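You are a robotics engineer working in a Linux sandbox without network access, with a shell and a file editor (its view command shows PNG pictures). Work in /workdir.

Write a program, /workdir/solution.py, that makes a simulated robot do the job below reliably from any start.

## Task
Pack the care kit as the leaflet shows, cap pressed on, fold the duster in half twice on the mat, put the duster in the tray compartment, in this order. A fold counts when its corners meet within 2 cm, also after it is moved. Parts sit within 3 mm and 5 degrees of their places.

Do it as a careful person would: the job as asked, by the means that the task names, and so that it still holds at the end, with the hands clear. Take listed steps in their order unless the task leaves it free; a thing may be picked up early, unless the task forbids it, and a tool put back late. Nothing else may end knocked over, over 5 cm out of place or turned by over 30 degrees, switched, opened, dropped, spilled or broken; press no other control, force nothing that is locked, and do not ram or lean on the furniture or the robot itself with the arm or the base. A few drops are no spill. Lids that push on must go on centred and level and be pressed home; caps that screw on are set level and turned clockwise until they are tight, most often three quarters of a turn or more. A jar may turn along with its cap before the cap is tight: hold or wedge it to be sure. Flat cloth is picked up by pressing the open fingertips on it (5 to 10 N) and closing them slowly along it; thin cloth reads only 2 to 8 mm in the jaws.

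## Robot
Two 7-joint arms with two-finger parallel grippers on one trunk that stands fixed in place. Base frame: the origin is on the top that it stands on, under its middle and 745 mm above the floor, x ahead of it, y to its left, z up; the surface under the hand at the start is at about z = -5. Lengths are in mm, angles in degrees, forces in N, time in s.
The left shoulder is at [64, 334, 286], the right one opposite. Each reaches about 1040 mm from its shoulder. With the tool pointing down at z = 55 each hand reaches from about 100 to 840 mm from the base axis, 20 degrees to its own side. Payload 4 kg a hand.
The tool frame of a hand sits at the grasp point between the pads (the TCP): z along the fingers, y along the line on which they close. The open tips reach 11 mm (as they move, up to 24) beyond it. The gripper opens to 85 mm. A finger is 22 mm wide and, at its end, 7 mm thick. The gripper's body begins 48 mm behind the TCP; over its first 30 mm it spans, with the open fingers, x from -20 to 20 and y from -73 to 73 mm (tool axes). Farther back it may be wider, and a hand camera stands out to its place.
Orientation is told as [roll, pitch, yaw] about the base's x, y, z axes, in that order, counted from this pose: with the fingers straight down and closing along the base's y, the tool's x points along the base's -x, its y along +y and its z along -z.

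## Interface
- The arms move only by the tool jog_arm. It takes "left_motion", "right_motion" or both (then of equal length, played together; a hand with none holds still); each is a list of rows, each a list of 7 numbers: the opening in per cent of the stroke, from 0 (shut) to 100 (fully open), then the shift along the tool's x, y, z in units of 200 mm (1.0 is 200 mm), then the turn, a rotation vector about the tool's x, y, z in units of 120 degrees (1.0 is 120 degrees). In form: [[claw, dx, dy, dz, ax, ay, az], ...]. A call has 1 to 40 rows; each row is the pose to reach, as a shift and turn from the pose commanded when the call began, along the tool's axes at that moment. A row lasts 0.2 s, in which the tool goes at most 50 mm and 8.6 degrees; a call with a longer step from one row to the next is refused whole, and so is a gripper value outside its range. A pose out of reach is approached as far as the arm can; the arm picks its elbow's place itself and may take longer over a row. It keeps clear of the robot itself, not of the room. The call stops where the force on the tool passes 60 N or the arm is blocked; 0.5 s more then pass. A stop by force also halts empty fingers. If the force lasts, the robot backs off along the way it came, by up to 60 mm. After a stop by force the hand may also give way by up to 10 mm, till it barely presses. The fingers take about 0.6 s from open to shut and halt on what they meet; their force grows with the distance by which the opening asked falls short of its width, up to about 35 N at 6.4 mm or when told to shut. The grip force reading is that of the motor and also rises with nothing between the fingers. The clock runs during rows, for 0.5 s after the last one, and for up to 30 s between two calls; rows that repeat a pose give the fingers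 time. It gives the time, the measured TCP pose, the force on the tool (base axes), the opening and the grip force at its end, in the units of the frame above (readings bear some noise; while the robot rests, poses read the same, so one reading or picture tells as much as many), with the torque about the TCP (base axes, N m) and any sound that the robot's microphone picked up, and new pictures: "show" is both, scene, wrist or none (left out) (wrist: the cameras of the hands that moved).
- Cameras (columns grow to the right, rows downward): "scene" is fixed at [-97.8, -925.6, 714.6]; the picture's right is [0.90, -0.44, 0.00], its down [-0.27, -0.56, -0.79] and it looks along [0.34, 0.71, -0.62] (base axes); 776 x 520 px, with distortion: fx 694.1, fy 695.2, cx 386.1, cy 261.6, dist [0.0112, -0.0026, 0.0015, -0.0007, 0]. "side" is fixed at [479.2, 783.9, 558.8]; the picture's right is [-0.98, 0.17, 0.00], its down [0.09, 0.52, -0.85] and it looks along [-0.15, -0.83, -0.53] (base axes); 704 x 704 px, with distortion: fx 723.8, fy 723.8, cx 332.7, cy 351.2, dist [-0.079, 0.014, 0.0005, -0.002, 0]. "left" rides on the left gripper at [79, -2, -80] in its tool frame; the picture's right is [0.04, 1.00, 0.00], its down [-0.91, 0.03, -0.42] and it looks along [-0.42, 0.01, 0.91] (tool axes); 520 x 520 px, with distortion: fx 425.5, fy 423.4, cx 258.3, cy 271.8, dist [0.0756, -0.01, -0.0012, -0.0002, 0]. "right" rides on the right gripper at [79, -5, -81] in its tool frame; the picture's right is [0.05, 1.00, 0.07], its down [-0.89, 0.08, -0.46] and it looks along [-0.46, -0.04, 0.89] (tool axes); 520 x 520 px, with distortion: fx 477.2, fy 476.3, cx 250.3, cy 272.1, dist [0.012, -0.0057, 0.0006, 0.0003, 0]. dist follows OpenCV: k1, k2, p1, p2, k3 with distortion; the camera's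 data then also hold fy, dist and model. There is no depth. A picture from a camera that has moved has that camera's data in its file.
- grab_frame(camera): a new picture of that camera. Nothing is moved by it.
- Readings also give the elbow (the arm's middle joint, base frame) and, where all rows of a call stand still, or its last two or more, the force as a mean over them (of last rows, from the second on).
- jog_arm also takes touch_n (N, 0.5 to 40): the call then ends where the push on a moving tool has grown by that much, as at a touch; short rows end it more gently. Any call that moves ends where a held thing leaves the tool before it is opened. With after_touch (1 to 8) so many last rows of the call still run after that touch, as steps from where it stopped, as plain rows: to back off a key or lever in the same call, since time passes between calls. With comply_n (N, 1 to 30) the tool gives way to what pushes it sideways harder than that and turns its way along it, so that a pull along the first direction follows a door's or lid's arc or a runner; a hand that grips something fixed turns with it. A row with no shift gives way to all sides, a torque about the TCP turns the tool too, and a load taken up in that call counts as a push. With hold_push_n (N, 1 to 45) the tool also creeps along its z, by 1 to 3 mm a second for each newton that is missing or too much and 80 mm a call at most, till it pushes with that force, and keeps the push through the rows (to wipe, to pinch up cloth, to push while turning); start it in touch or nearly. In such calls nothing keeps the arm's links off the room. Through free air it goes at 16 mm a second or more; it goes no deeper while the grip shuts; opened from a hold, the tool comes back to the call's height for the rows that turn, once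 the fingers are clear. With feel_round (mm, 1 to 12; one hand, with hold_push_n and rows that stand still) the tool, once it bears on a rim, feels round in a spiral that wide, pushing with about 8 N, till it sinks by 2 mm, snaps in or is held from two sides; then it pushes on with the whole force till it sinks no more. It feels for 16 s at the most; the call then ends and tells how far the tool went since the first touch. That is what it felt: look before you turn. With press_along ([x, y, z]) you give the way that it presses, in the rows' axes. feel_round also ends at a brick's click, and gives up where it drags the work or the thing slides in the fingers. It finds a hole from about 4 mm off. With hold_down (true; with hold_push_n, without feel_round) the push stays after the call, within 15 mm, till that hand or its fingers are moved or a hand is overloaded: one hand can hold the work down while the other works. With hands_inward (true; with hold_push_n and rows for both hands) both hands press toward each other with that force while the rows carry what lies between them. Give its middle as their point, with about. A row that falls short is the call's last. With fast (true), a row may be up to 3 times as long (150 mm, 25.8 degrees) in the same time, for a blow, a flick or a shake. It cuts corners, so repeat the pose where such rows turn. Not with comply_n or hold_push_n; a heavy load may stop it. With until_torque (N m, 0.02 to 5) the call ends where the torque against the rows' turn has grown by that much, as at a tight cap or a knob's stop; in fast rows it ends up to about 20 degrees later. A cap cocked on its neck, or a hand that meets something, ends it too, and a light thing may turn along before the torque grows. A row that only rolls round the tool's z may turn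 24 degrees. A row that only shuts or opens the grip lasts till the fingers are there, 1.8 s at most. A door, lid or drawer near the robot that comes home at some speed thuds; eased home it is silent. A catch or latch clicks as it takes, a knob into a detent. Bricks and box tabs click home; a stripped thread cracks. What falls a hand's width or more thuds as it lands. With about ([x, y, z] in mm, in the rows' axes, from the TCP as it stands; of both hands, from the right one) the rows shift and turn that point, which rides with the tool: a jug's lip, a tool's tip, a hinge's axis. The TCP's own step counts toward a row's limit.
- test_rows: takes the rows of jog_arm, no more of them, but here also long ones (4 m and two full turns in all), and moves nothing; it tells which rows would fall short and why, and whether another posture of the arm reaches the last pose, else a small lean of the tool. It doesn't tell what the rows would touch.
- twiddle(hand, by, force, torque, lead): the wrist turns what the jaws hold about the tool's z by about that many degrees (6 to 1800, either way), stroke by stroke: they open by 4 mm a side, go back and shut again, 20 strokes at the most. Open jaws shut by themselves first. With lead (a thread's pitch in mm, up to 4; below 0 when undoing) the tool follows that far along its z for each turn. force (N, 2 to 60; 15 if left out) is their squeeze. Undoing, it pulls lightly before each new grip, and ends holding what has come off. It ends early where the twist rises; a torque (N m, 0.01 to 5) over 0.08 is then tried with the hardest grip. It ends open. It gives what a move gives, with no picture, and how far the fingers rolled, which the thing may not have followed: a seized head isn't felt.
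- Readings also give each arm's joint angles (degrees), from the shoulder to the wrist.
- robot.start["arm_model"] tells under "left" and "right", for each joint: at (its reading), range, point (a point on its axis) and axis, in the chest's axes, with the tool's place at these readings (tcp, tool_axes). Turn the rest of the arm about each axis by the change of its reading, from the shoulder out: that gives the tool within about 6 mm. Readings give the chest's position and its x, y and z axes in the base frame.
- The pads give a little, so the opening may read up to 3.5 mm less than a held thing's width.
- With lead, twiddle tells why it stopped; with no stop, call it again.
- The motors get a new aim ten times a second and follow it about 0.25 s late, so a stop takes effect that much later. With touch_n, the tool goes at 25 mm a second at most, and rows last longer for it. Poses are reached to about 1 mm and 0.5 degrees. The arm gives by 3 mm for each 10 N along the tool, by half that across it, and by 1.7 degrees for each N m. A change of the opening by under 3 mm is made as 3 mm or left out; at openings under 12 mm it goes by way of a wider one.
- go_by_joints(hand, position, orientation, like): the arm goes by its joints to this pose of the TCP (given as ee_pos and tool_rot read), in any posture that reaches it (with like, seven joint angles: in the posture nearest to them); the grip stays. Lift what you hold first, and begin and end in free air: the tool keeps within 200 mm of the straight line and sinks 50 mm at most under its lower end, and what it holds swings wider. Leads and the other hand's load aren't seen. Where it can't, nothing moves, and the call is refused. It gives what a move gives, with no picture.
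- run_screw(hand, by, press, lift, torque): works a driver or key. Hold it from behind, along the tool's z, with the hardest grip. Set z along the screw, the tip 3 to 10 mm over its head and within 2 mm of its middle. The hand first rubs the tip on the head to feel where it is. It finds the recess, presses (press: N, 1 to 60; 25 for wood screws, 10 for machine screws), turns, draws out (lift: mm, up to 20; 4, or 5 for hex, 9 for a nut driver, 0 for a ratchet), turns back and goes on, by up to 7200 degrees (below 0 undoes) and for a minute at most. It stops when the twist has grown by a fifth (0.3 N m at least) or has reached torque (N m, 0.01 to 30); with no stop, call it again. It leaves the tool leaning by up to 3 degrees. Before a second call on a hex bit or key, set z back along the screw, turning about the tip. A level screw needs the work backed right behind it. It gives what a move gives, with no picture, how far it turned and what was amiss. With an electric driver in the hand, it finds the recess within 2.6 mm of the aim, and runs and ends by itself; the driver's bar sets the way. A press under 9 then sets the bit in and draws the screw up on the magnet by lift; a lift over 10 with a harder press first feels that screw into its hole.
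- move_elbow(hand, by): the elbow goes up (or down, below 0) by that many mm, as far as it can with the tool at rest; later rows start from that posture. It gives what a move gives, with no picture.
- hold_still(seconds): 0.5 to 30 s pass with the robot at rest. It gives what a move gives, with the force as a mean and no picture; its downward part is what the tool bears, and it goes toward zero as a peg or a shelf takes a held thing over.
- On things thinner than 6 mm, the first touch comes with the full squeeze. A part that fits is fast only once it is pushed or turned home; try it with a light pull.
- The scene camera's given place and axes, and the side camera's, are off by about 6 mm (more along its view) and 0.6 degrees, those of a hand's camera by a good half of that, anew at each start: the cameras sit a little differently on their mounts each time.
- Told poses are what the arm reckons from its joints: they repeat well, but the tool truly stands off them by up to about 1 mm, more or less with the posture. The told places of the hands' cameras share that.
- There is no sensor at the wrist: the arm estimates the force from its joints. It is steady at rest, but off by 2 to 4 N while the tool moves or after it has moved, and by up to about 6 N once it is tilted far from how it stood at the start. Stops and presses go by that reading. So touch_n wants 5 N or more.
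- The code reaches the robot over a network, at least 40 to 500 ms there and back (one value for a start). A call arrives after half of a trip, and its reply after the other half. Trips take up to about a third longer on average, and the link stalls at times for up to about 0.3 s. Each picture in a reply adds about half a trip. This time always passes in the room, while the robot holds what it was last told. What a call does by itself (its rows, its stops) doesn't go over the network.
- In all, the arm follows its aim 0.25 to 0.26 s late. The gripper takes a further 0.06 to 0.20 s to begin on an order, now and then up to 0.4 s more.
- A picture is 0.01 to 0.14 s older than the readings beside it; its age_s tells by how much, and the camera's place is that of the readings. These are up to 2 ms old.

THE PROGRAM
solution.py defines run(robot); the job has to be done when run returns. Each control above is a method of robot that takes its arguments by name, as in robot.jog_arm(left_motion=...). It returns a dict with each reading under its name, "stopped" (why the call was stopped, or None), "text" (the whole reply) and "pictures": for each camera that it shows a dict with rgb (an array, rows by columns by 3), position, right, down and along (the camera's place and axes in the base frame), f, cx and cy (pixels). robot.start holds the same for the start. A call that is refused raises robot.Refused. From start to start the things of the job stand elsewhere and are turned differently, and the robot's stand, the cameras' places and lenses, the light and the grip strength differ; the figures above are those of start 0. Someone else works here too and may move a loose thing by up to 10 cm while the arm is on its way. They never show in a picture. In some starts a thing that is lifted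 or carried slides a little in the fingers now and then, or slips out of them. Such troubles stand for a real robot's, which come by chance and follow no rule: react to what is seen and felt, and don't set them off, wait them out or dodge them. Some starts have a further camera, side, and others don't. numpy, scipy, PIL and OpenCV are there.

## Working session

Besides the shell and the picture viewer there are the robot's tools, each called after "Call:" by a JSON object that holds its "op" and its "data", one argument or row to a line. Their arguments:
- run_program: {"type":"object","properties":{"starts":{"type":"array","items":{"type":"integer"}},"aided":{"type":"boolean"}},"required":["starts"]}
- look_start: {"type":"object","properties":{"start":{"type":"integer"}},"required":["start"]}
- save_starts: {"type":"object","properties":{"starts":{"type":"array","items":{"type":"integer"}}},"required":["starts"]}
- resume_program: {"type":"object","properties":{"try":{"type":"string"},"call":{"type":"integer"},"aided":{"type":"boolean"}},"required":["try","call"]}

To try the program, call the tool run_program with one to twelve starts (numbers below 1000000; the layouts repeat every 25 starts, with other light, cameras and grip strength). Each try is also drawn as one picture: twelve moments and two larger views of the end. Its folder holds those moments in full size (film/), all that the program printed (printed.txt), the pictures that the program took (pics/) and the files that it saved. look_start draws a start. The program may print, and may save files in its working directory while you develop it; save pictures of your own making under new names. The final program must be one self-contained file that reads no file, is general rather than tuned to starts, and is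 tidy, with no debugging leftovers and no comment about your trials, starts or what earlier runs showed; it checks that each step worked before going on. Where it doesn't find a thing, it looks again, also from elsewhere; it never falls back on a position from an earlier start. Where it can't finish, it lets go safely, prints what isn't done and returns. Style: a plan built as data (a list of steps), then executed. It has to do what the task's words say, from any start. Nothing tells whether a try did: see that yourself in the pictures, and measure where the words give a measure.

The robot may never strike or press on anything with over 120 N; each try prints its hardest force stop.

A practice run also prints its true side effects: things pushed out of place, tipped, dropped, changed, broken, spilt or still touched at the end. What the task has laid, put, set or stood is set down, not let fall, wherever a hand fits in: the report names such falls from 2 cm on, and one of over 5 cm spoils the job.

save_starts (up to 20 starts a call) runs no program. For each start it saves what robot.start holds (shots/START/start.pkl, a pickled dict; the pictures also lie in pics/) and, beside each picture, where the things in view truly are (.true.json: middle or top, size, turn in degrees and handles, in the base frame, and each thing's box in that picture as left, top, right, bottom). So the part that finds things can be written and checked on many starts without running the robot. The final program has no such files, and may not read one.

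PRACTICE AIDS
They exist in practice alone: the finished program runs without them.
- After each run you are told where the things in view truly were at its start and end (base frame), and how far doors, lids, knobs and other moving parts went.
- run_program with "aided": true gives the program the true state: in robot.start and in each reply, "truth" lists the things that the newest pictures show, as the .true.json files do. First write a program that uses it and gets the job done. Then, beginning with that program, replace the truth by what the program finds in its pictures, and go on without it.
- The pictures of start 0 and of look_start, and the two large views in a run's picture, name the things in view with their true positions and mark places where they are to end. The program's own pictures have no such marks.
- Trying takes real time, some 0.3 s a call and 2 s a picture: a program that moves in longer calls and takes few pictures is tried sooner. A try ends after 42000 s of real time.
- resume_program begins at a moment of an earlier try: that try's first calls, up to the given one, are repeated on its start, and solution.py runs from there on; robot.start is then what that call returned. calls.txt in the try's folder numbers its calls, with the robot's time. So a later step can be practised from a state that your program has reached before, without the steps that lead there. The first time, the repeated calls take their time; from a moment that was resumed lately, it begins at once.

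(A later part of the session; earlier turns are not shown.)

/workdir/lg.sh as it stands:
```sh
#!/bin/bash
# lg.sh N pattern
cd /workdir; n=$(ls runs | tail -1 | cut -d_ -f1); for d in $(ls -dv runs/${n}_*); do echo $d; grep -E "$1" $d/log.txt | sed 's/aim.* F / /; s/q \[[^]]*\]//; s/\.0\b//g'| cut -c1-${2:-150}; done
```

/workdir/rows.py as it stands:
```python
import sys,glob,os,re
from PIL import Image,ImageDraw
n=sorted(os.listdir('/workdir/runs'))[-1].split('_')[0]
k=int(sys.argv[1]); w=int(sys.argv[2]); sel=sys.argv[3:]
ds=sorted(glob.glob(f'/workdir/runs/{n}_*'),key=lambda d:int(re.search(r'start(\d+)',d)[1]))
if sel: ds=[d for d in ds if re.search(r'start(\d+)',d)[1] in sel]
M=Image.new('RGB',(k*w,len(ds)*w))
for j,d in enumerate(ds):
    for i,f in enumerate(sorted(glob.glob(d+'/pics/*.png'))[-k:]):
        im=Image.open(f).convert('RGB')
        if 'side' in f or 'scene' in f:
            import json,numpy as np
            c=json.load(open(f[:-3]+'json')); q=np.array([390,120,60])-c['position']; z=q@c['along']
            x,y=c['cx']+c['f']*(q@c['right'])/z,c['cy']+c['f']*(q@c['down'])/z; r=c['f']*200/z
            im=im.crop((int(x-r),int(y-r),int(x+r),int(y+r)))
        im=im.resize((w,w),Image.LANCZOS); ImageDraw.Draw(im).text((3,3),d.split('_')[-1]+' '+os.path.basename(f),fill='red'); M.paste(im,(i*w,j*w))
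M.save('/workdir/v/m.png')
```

Call:
{"op": "run_program", "data": {
  "starts": [0,25,50,75,100,125],
  "aided": true
}}

```text
start 0: the program ran to its end; ended at 59 s after 24 calls; force stops 0; side effects: none; picture: runs/011_start0/film.png
truly, at the start (base frame, mm): small wax tin middle [188.0, -312.0, 9.0], turned 12.0 degrees; cork block middle [263.0, -353.0, 12.0], turned -151.0 degrees; oil bottle middle [489.0, -401.0, 37.0], turned 14.0 degrees; wax brush middle [296.0, -426.0, 44.0], turned -85.0 degrees; beech wax stick middle [396.0, -418.0, 29.0], turned -85.0 degrees; walnut wax stick middle [446.0, -413.0, 29.0], turned -85.0 degrees; white wax stick middle [346.0, -422.0, 29.0], turned -85.0 degrees; bottle cap middle [341.0, -558.0, 4.0], turned 50.0 degrees; duster middle [384.0, 146.0, 0.0], its own corners [[222.0, 251.0, -1.0], [274.0, -15.0, -1.0], [547.0, 39.0, -1.0], [495.0, 305.0, -1.0]], 99% lying open; mat top [373.0, 133.0, -2.0], turned -85.0 degrees; tray compartment top [469.0, -162.0, 1.0], turned -82.0 degrees; wooden tray middle [400.0, -171.0, 10.0], turned -82.0 degrees; leaflet middle [680.0, -34.0, 128.0], turned -85.0 degrees
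truly, at the end (base frame, mm): small wax tin middle [188.0, -312.0, 9.0], turned 12.0 degrees; cork block middle [263.0, -353.0, 12.0], turned -151.0 degrees; oil bottle middle [489.0, -401.0, 37.0], turned 14.0 degrees; wax brush middle [296.0, -426.0, 44.0], turned -85.0 degrees; beech wax stick middle [396.0, -418.0, 29.0], turned -85.0 degrees; walnut wax stick middle [446.0, -413.0, 29.0], turned -85.0 degrees; white wax stick middle [346.0, -422.0, 29.0], turned -85.0 degrees; bottle cap middle [341.0, -558.0, 4.0], turned 50.0 degrees; duster middle [396.0, 130.0, 11.0], its own corners [[287.0, 165.0, -1.0], [315.0, 139.0, -1.0], [416.0, 103.0, -1.0], [383.0, 215.0, -1.0]], 30% lying open; mat top [373.0, 133.0, -2.0], turned -85.0 degrees; tray compartment top [469.0, -162.0, 1.0], turned -82.0 degrees; leaflet middle [680.0, -34.0, 128.0], turned -85.0 degrees; wooden tray middle [400.0, -171.0, 10.0], turned -82.0 degrees

start 25: the program ran to its end; ended at 58 s after 24 calls; force stops 0; side effects: none; picture: runs/011_start25/film.png
truly, at the start (base frame, mm): small wax tin middle [188.0, -312.0, 9.0], turned 12.0 degrees; cork block middle [263.0, -353.0, 12.0], turned -151.0 degrees; oil bottle middle [489.0, -401.0, 37.0], turned 14.0 degrees; wax brush middle [296.0, -426.0, 44.0], turned -85.0 degrees; beech wax stick middle [396.0, -418.0, 29.0], turned -85.0 degrees; walnut wax stick middle [446.0, -413.0, 29.0], turned -85.0 degrees; white wax stick middle [346.0, -422.0, 29.0], turned -85.0 degrees; bottle cap middle [341.0, -558.0, 4.0], turned 50.0 degrees; duster middle [384.0, 146.0, 0.0], its own corners [[222.0, 251.0, -1.0], [274.0, -15.0, -1.0], [547.0, 39.0, -1.0], [495.0, 305.0, -1.0]], 99% lying open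; mat top [373.0, 133.0, -2.0], turned -85.0 degrees; tray compartment top [469.0, -162.0, 1.0], turned -82.0 degrees; leaflet middle [680.0, -34.0, 128.0], turned -85.0 degrees; wooden tray middle [400.0, -171.0, 10.0], turned -82.0 degrees
truly, at the end (base frame, mm): small wax tin middle [188.0, -312.0, 9.0], turned 12.0 degrees; cork block middle [263.0, -353.0, 12.0], turned -151.0 degrees; oil bottle middle [489.0, -401.0, 37.0], turned 14.0 degrees; wax brush middle [296.0, -426.0, 44.0], turned -85.0 degrees; beech wax stick middle [396.0, -418.0, 29.0], turned -85.0 degrees; walnut wax stick middle [446.0, -413.0, 29.0], turned -85.0 degrees; white wax stick middle [346.0, -422.0, 29.0], turned -85.0 degrees; bottle cap middle [341.0, -558.0, 4.0], turned 50.0 degrees; duster middle [338.0, 125.0, 9.0], its own corners [[238.0, 97.0, 1.0], [274.0, 132.0, -1.0], [334.0, -11.0, -1.0], [276.0, 261.0, -1.0]], 35% lying open; mat top [373.0, 133.0, -2.0], turned -85.0 degrees; tray compartment top [469.0, -162.0, 1.0], turned -82.0 degrees; leaflet middle [680.0, -34.0, 128.0], turned -85.0 degrees; wooden tray middle [400.0, -171.0, 10.0], turned -82.0 degrees

start 50: the program ran to its end; ended at 61 s after 24 calls; force stops 0; side effects: none; picture: runs/011_start50/film.png
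truly, at the start (base frame, mm): small wax tin middle [188.0, -312.0, 9.0], turned 12.0 degrees; cork block middle [263.0, -353.0, 12.0], turned -151.0 degrees; oil bottle middle [489.0, -401.0, 37.0], turned 14.0 degrees; wax brush middle [296.0, -426.0, 44.0], turned -85.0 degrees; beech wax stick middle [396.0, -418.0, 29.0], turned -85.0 degrees; walnut wax stick middle [446.0, -413.0, 29.0], turned -85.0 degrees; white wax stick middle [346.0, -422.0, 29.0], turned -85.0 degrees; bottle cap middle [341.0, -558.0, 4.0], turned 50.0 degrees; duster middle [384.0, 146.0, 0.0], its own corners [[222.0, 251.0, -1.0], [274.0, -15.0, -1.0], [547.0, 39.0, -1.0], [495.0, 305.0, -1.0]], 99% lying open; mat top [373.0, 133.0, -2.0], turned -85.0 degrees; tray compartment top [469.0, -162.0, 1.0], turned -82.0 degrees; leaflet middle [680.0, -34.0, 128.0], turned -85.0 degrees; wooden tray middle [400.0, -171.0, 10.0], turned -82.0 degrees
truly, at the end (base frame, mm): small wax tin middle [188.0, -312.0, 9.0], turned 12.0 degrees; cork block middle [263.0, -353.0, 12.0], turned -151.0 degrees; oil bottle middle [489.0, -401.0, 37.0], turned 14.0 degrees; wax brush middle [296.0, -426.0, 44.0], turned -85.0 degrees; beech wax stick middle [396.0, -418.0, 29.0], turned -85.0 degrees; walnut wax stick middle [446.0, -413.0, 29.0], turned -85.0 degrees; white wax stick middle [346.0, -422.0, 29.0], turned -85.0 degrees; bottle cap middle [341.0, -558.0, 4.0], turned 50.0 degrees; duster middle [359.0, 172.0, 24.0], its own corners [[291.0, 171.0, -1.0], [298.0, 139.0, -1.0], [372.0, 116.0, -1.0], [352.0, 187.0, -1.0]], 19% lying open; mat top [373.0, 133.0, -2.0], turned -85.0 degrees; tray compartment top [469.0, -162.0, 1.0], turned -82.0 degrees; leaflet middle [680.0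, -34.0, 128.0], turned -85.0 degrees; wooden tray middle [400.0, -171.0, 10.0], turned -82.0 degrees

start 75: the program ran to its end; ended at 61 s after 24 calls; force stops 0; side effects: none; picture: runs/011_start75/film.png
truly, at the start (base frame, mm): small wax tin middle [188.0, -312.0, 9.0], turned 12.0 degrees; cork block middle [263.0, -353.0, 12.0], turned -151.0 degrees; oil bottle middle [489.0, -401.0, 37.0], turned 14.0 degrees; wax brush middle [296.0, -426.0, 44.0], turned -85.0 degrees; beech wax stick middle [396.0, -418.0, 29.0], turned -85.0 degrees; walnut wax stick middle [446.0, -413.0, 29.0], turned -85.0 degrees; white wax stick middle [346.0, -422.0, 29.0], turned -85.0 degrees; bottle cap middle [341.0, -558.0, 4.0], turned 50.0 degrees; duster middle [384.0, 146.0, 0.0], its own corners [[222.0, 251.0, -1.0], [274.0, -15.0, -1.0], [547.0, 39.0, -1.0], [495.0, 305.0, -1.0]], 99% lying open; mat top [373.0, 133.0, -2.0], turned -85.0 degrees; tray compartment top [469.0, -161.0, 1.0], turned -82.0 degrees; leaflet middle [680.0, -34.0, 128.0], turned -85.0 degrees; wooden tray middle [400.0, -171.0, 10.0], turned -82.0 degrees
truly, at the end (base frame, mm): small wax tin middle [188.0, -312.0, 9.0], turned 12.0 degrees; cork block middle [263.0, -353.0, 12.0], turned -151.0 degrees; oil bottle middle [489.0, -401.0, 37.0], turned 14.0 degrees; wax brush middle [296.0, -426.0, 44.0], turned -85.0 degrees; beech wax stick middle [396.0, -418.0, 29.0], turned -85.0 degrees; walnut wax stick middle [446.0, -413.0, 29.0], turned -85.0 degrees; white wax stick middle [346.0, -422.0, 29.0], turned -85.0 degrees; bottle cap middle [341.0, -558.0, 4.0], turned 50.0 degrees; duster middle [384.0, 132.0, 13.0], its own corners [[275.0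, 150.0, 0.0], [290.0, 155.0, -1.0], [394.0, 132.0, -1.0], [400.0, 194.0, -1.0]], 29% lying open; mat top [373.0, 133.0, -2.0], turned -85.0 degrees; tray compartment top [469.0, -161.0, 1.0], turned -82.0 degrees; leaflet middle [680.0, -34.0, 128.0], turned -85.0 degrees; wooden tray middle [400.0, -171.0, 10.0], turned -82.0 degrees

start 100: the program ran to its end; ended at 66 s after 24 calls; force stops 0; side effects: none; picture: runs/011_start100/film.png
truly, at the start (base frame, mm): small wax tin middle [188.0, -312.0, 9.0], turned 12.0 degrees; cork block middle [263.0, -353.0, 12.0], turned -151.0 degrees; oil bottle middle [489.0, -401.0, 37.0], turned 14.0 degrees; wax brush middle [296.0, -426.0, 44.0], turned -85.0 degrees; beech wax stick middle [396.0, -418.0, 29.0], turned -85.0 degrees; walnut wax stick middle [446.0, -413.0, 29.0], turned -85.0 degrees; white wax stick middle [346.0, -422.0, 29.0], turned -85.0 degrees; bottle cap middle [341.0, -558.0, 4.0], turned 50.0 degrees; duster middle [384.0, 146.0, 0.0], its own corners [[222.0, 251.0, -1.0], [274.0, -15.0, -1.0], [547.0, 39.0, -1.0], [495.0, 305.0, -1.0]], 99% lying open; mat top [373.0, 133.0, -2.0], turned -85.0 degrees; tray compartment top [469.0, -161.0, 1.0], turned -82.0 degrees; wooden tray middle [400.0, -171.0, 10.0], turned -82.0 degrees; leaflet middle [680.0, -34.0, 128.0], turned -85.0 degrees
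truly, at the end (base frame, mm): small wax tin middle [188.0, -312.0, 9.0], turned 12.0 degrees; cork block middle [263.0, -353.0, 12.0], turned -151.0 degrees; oil bottle middle [489.0, -401.0, 37.0], turned 14.0 degrees; wax brush middle [296.0, -426.0, 44.0], turned -85.0 degrees; beech wax stick middle [396.0, -418.0, 29.0], turned -85.0 degrees; walnut wax stick middle [446.0, -413.0, 29.0], turned -85.0 degrees; white wax stick middle [346.0, -422.0, 29.0], turned -85.0 degrees; bottle cap middle [341.0, -558.0, 4.0], turned 50.0 degrees; duster middle [330.0, 139.0, 11.0], its own corners [[261.0, 154.0, -1.0], [280.0, 157.0, -1.0], [273.0, 31.0, -1.0], [283.0, 269.0, -1.0]], 32% lying open; mat top [373.0, 133.0, -2.0], turned -85.0 degrees; tray compartment top [469.0, -161.0, 1.0], turned -82.0 degrees; leaflet middle [680.0, -34.0, 128.0], turned -85.0 degrees; wooden tray middle [400.0, -171.0, 10.0], turned -82.0 degrees

start 125: the program ran to its end; ended at 59 s after 24 calls; force stops 0; side effects: none; picture: runs/011_start125/film.png
truly, at the start (base frame, mm): small wax tin middle [188.0, -312.0, 9.0], turned 12.0 degrees; cork block middle [263.0, -353.0, 12.0], turned -151.0 degrees; oil bottle middle [489.0, -401.0, 37.0], turned 14.0 degrees; wax brush middle [296.0, -426.0, 44.0], turned -85.0 degrees; beech wax stick middle [396.0, -418.0, 29.0], turned -85.0 degrees; walnut wax stick middle [446.0, -413.0, 29.0], turned -85.0 degrees; white wax stick middle [346.0, -422.0, 29.0], turned -85.0 degrees; bottle cap middle [341.0, -558.0, 4.0], turned 50.0 degrees; duster middle [384.0, 146.0, 0.0], its own corners [[222.0, 251.0, -1.0], [274.0, -15.0, -1.0], [547.0, 39.0, -1.0], [495.0, 305.0, -1.0]], 99% lying open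; mat top [373.0, 133.0, -2.0], turned -85.0 degrees; tray compartment top [469.0, -161.0, 1.0], turned -82.0 degrees; wooden tray middle [400.0, -171.0, 10.0], turned -82.0 degrees; leaflet middle [680.0, -34.0, 128.0], turned -85.0 degrees
truly, at the end (base frame, mm): small wax tin middle [188.0, -312.0, 9.0], turned 12.0 degrees; cork block middle [263.0, -353.0, 12.0], turned -151.0 degrees; oil bottle middle [489.0, -401.0, 37.0], turned 14.0 degrees; wax brush middle [296.0, -426.0, 44.0], turned -85.0 degrees; beech wax stick middle [396.0, -418.0, 29.0], turned -85.0 degrees; walnut wax stick middle [446.0, -413.0, 29.0], turned -85.0 degrees; white wax stick middle [346.0, -422.0, 29.0], turned -85.0 degrees; bottle cap middle [341.0, -558.0, 4.0], turned 50.0 degrees; duster middle [402.0, 135.0, 14.0], its own corners [[323.0, 179.0, -1.0], [354.0, 163.0, 15.0], [399.0, 119.0, -1.0], [394.0, 230.0, -1.0]], 27% lying open; mat top [373.0, 133.0, -2.0], turned -85.0 degrees; tray compartment top [469.0, -161.0, 1.0], turned -82.0 degrees; leaflet middle [680.0, -34.0, 128.0], turned -85.0 degrees; wooden tray middle [400.0, -171.0, 10.0], turned -82.0 degrees
```

```bash
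cd /workdir; ./lg.sh 'duster|stopped|^\(|reach'; python3 rows.py 7 285
```

```text
runs/011_start0
(4, 18, 55, 8, 4)
  duster [[232, 258, 17], [279, -16, 15], [302, -14, 15], [233, 256, 16]] top 156 open 0.1
  duster [[274, 265, 0], [326, -8, 0], [327, -9, -1], [277, 264, -1]] top 10 open 0.52
#18 t50.8 l  [0.2, -0.4, -0.4] gap 2 34.2  ['right hand out of reach, approached as far as the arm can: row 15 (row 15: joint 4, 6 at i']
#18 t50.8 r  [1.5, 0.2, 0.9] gap 1.6 34.8  ['right hand out of reach, approached as far as the arm can: row 15 (row 15: joint 4, 6 at i']
  duster [[281, 185, 25], [301, 178, 19], [415, 104, -1], [366, 207, -1]] top 157 open 0.18
  duster [[287, 165, -1], [315, 139, -1], [416, 103, -1], [383, 215, -1]] top 46 open 0.3
  duster [[287, 165, -1], [315, 139, -1], [416, 103, -1], [383, 215, -1]] top 46 open 0.3
runs/011_start25
(5, 18, 55, 8, 6)
  duster [[234, 257, 17], [290, -15, 15], [301, -16, 18], [236, 255, 16]] top 154 open 0.1
  duster [[272, 264, 0], [325, -9, -1], [334, -11, -1], [272, 261, -1]] top 15 open 0.52
#18 t47.9 l  [3, 0.7, -0.8] gap 1.9 36.9  ['stopped in row 2 (right hand): the held thing left the tool; the commanded pose is now the']
#18 t47.9 r  [0.9, 0.5, -0.7] gap 0 30.2  ['stopped in row 2 (right hand): the held thing left the tool; the commanded pose is now the']
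  duster [[255, 223, -1], [306, 13, -1], [334, -11, -1], [274, 261, -1]] top 40 open 0.5
  duster [[238, 97, 1], [274, 132, -1], [334, -11, -1], [276, 261, -1]] top 37 open 0.35
  duster [[238, 97, 1], [274, 132, -1], [334, -11, -1], [276, 261, -1]] top 37 open 0.35
runs/011_start50
(4, 22, 50, 8, 3)
  duster [[232, 258, 17], [279, -16, 14], [300, -14, 15], [234, 256, 16]] top 154 open 0.09
  duster [[274, 266, 0], [325, -8, -1], [327, -9, -1], [274, 265, -1]] top 1 open 0.52
#18 t57.6 l  [1.8, 0.7, 0.6] gap 1.9 27.7  ['right hand out of reach, approached as far as the arm can: row 13 (row 13: joint 6 at its ']
#18 t57.6 r  [-2.1, -1, -2.2] gap 3 3.2  ['right hand out of reach, approached as far as the arm can: row 13 (row 13: joint 6 at its ']
  duster [[297, 143, 26], [295, 128, 35], [376, 117, -1], [352, 187, -1]] top 165 open 0.12
#20 t58.5 l  [2.3, 1.1, 0.1] gap 1.9 27.7  ['right hand out of reach, approached as far as the arm can: row 1 (row 1: joint 4, 6 at its']
#20 t58.5 r  [-1.8, -0.6, -2.1] gap 3 3.8  ['right hand out of reach, approached as far as the arm can: row 1 (row 1: joint 4, 6 at its']
#22 t61.1 l  [2.2, 0.9, 0.3] gap 20 0  ['right hand out of reach, approached as far as the arm can: row 1 (row 1: joint 4, 6 at its']
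#22 t61.1 r  [-1.1, -0.2, -2] gap 20 0.1  ['right hand out of reach, approached as far as the arm can: row 1 (row 1: joint 4, 6 at its']
  duster [[291, 171, -1], [298, 139, -1], [372, 116, -1], [352, 187, -1]] top 96 open 0.19
  duster [[291, 171, -1], [298, 139, -1], [372, 116, -1], [352, 187, -1]] top 96 open 0.19
runs/011_start75
(4, 15, 60, 5, 5)
  duster [[238, 259, 18], [280, -16, 15], [295, -16, 16], [239, 256, 16]] top 154 open 0.1
  duster [[274, 265, 0], [326, -8, -1], [329, -10, -1], [274, 263, -1]] top 2 open 0.53
#18 t52.4 l  [-1.4, -1.4, 0.1] gap 2 35.4  ['right hand out of reach, approached as far as the arm can: row 17 (row 17: joint 4 at its ']
#18 t52.4 r  [0.9, 1.1, -0.5] gap 1.6 35.7  ['right hand out of reach, approached as far as the arm can: row 17 (row 17: joint 4 at its ']
  duster [[268, 203, 42], [280, 198, 38], [399, 134, -1], [402, 190, -1]] top 163 open 0.14
  duster [[275, 150, 0], [290, 155, -1], [394, 132, -1], [400, 194, -1]] top 54 open 0.29
  duster [[275, 150, 0], [290, 155, -1], [394, 132, -1], [400, 194, -1]] top 54 open 0.29
runs/011_start100
(6, 18, 55, 10, 5)
  duster [[245, 251, 14], [273, -24, 35], [288, -10, -1], [244, 263, 21]] top 153 open 0.12
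  duster [[272, 256, 0], [346, -13, -1], [307, -5, -1], [284, 271, -1]] top 16 open 0.53
#18 t56.3 l  [2, 0.3, 0.3] gap 2 31.8  ['right hand out of reach, approached as far as the arm can: row 17 (row 17: joint 4 at its ']
#18 t56.3 r  [-0.8, -0.1, 3.3] gap 0 25.9  ['right hand out of reach, approached as far as the arm can: row 17 (row 17: joint 4 at its ']
  duster [[255, 189, 51], [285, 185, 2], [274, 31, -1], [283, 269, -1]] top 154 open 0.33
  duster [[261, 154, -1], [280, 157, -1], [273, 31, -1], [283, 269, -1]] top 41 open 0.32
  duster [[261, 154, -1], [280, 157, -1], [273, 31, -1], [283, 269, -1]] top 41 open 0.32
runs/011_start125
(0, 15, 55, 30, 4)
  duster [[233, 259, 18], [288, -13, 14], [294, -12, 14], [251, 257, 18]] top 154 open 0.07
  duster [[280, 268, 0], [330, -5, 0], [329, -5, -1], [288, 267, -1]] top 14 open 0.52
#18 t50.8 l  [1.7, 0.7, 1.7] gap 1.7 30.5  ['right hand out of reach, approached as far as the arm can: row 17 (row 17: joint 4 at its ']
#18 t50.8 r  [1.5, -2.3, -0.4] gap 1.7 39.6  ['right hand out of reach, approached as far as the arm can: row 17 (row 17: joint 4 at its ']
  duster [[304, 212, 4], [322, 174, 8], [399, 120, -1], [366, 230, -1]] top 140 open 0.17
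  duster [[323, 179, -1], [354, 163, 15], [399, 119, -1], [394, 230, -1]] top 41 open 0.27
  duster [[323, 179, -1], [354, 163, 15], [399, 119, -1], [394, 230, -1]] top 41 open 0.27
```

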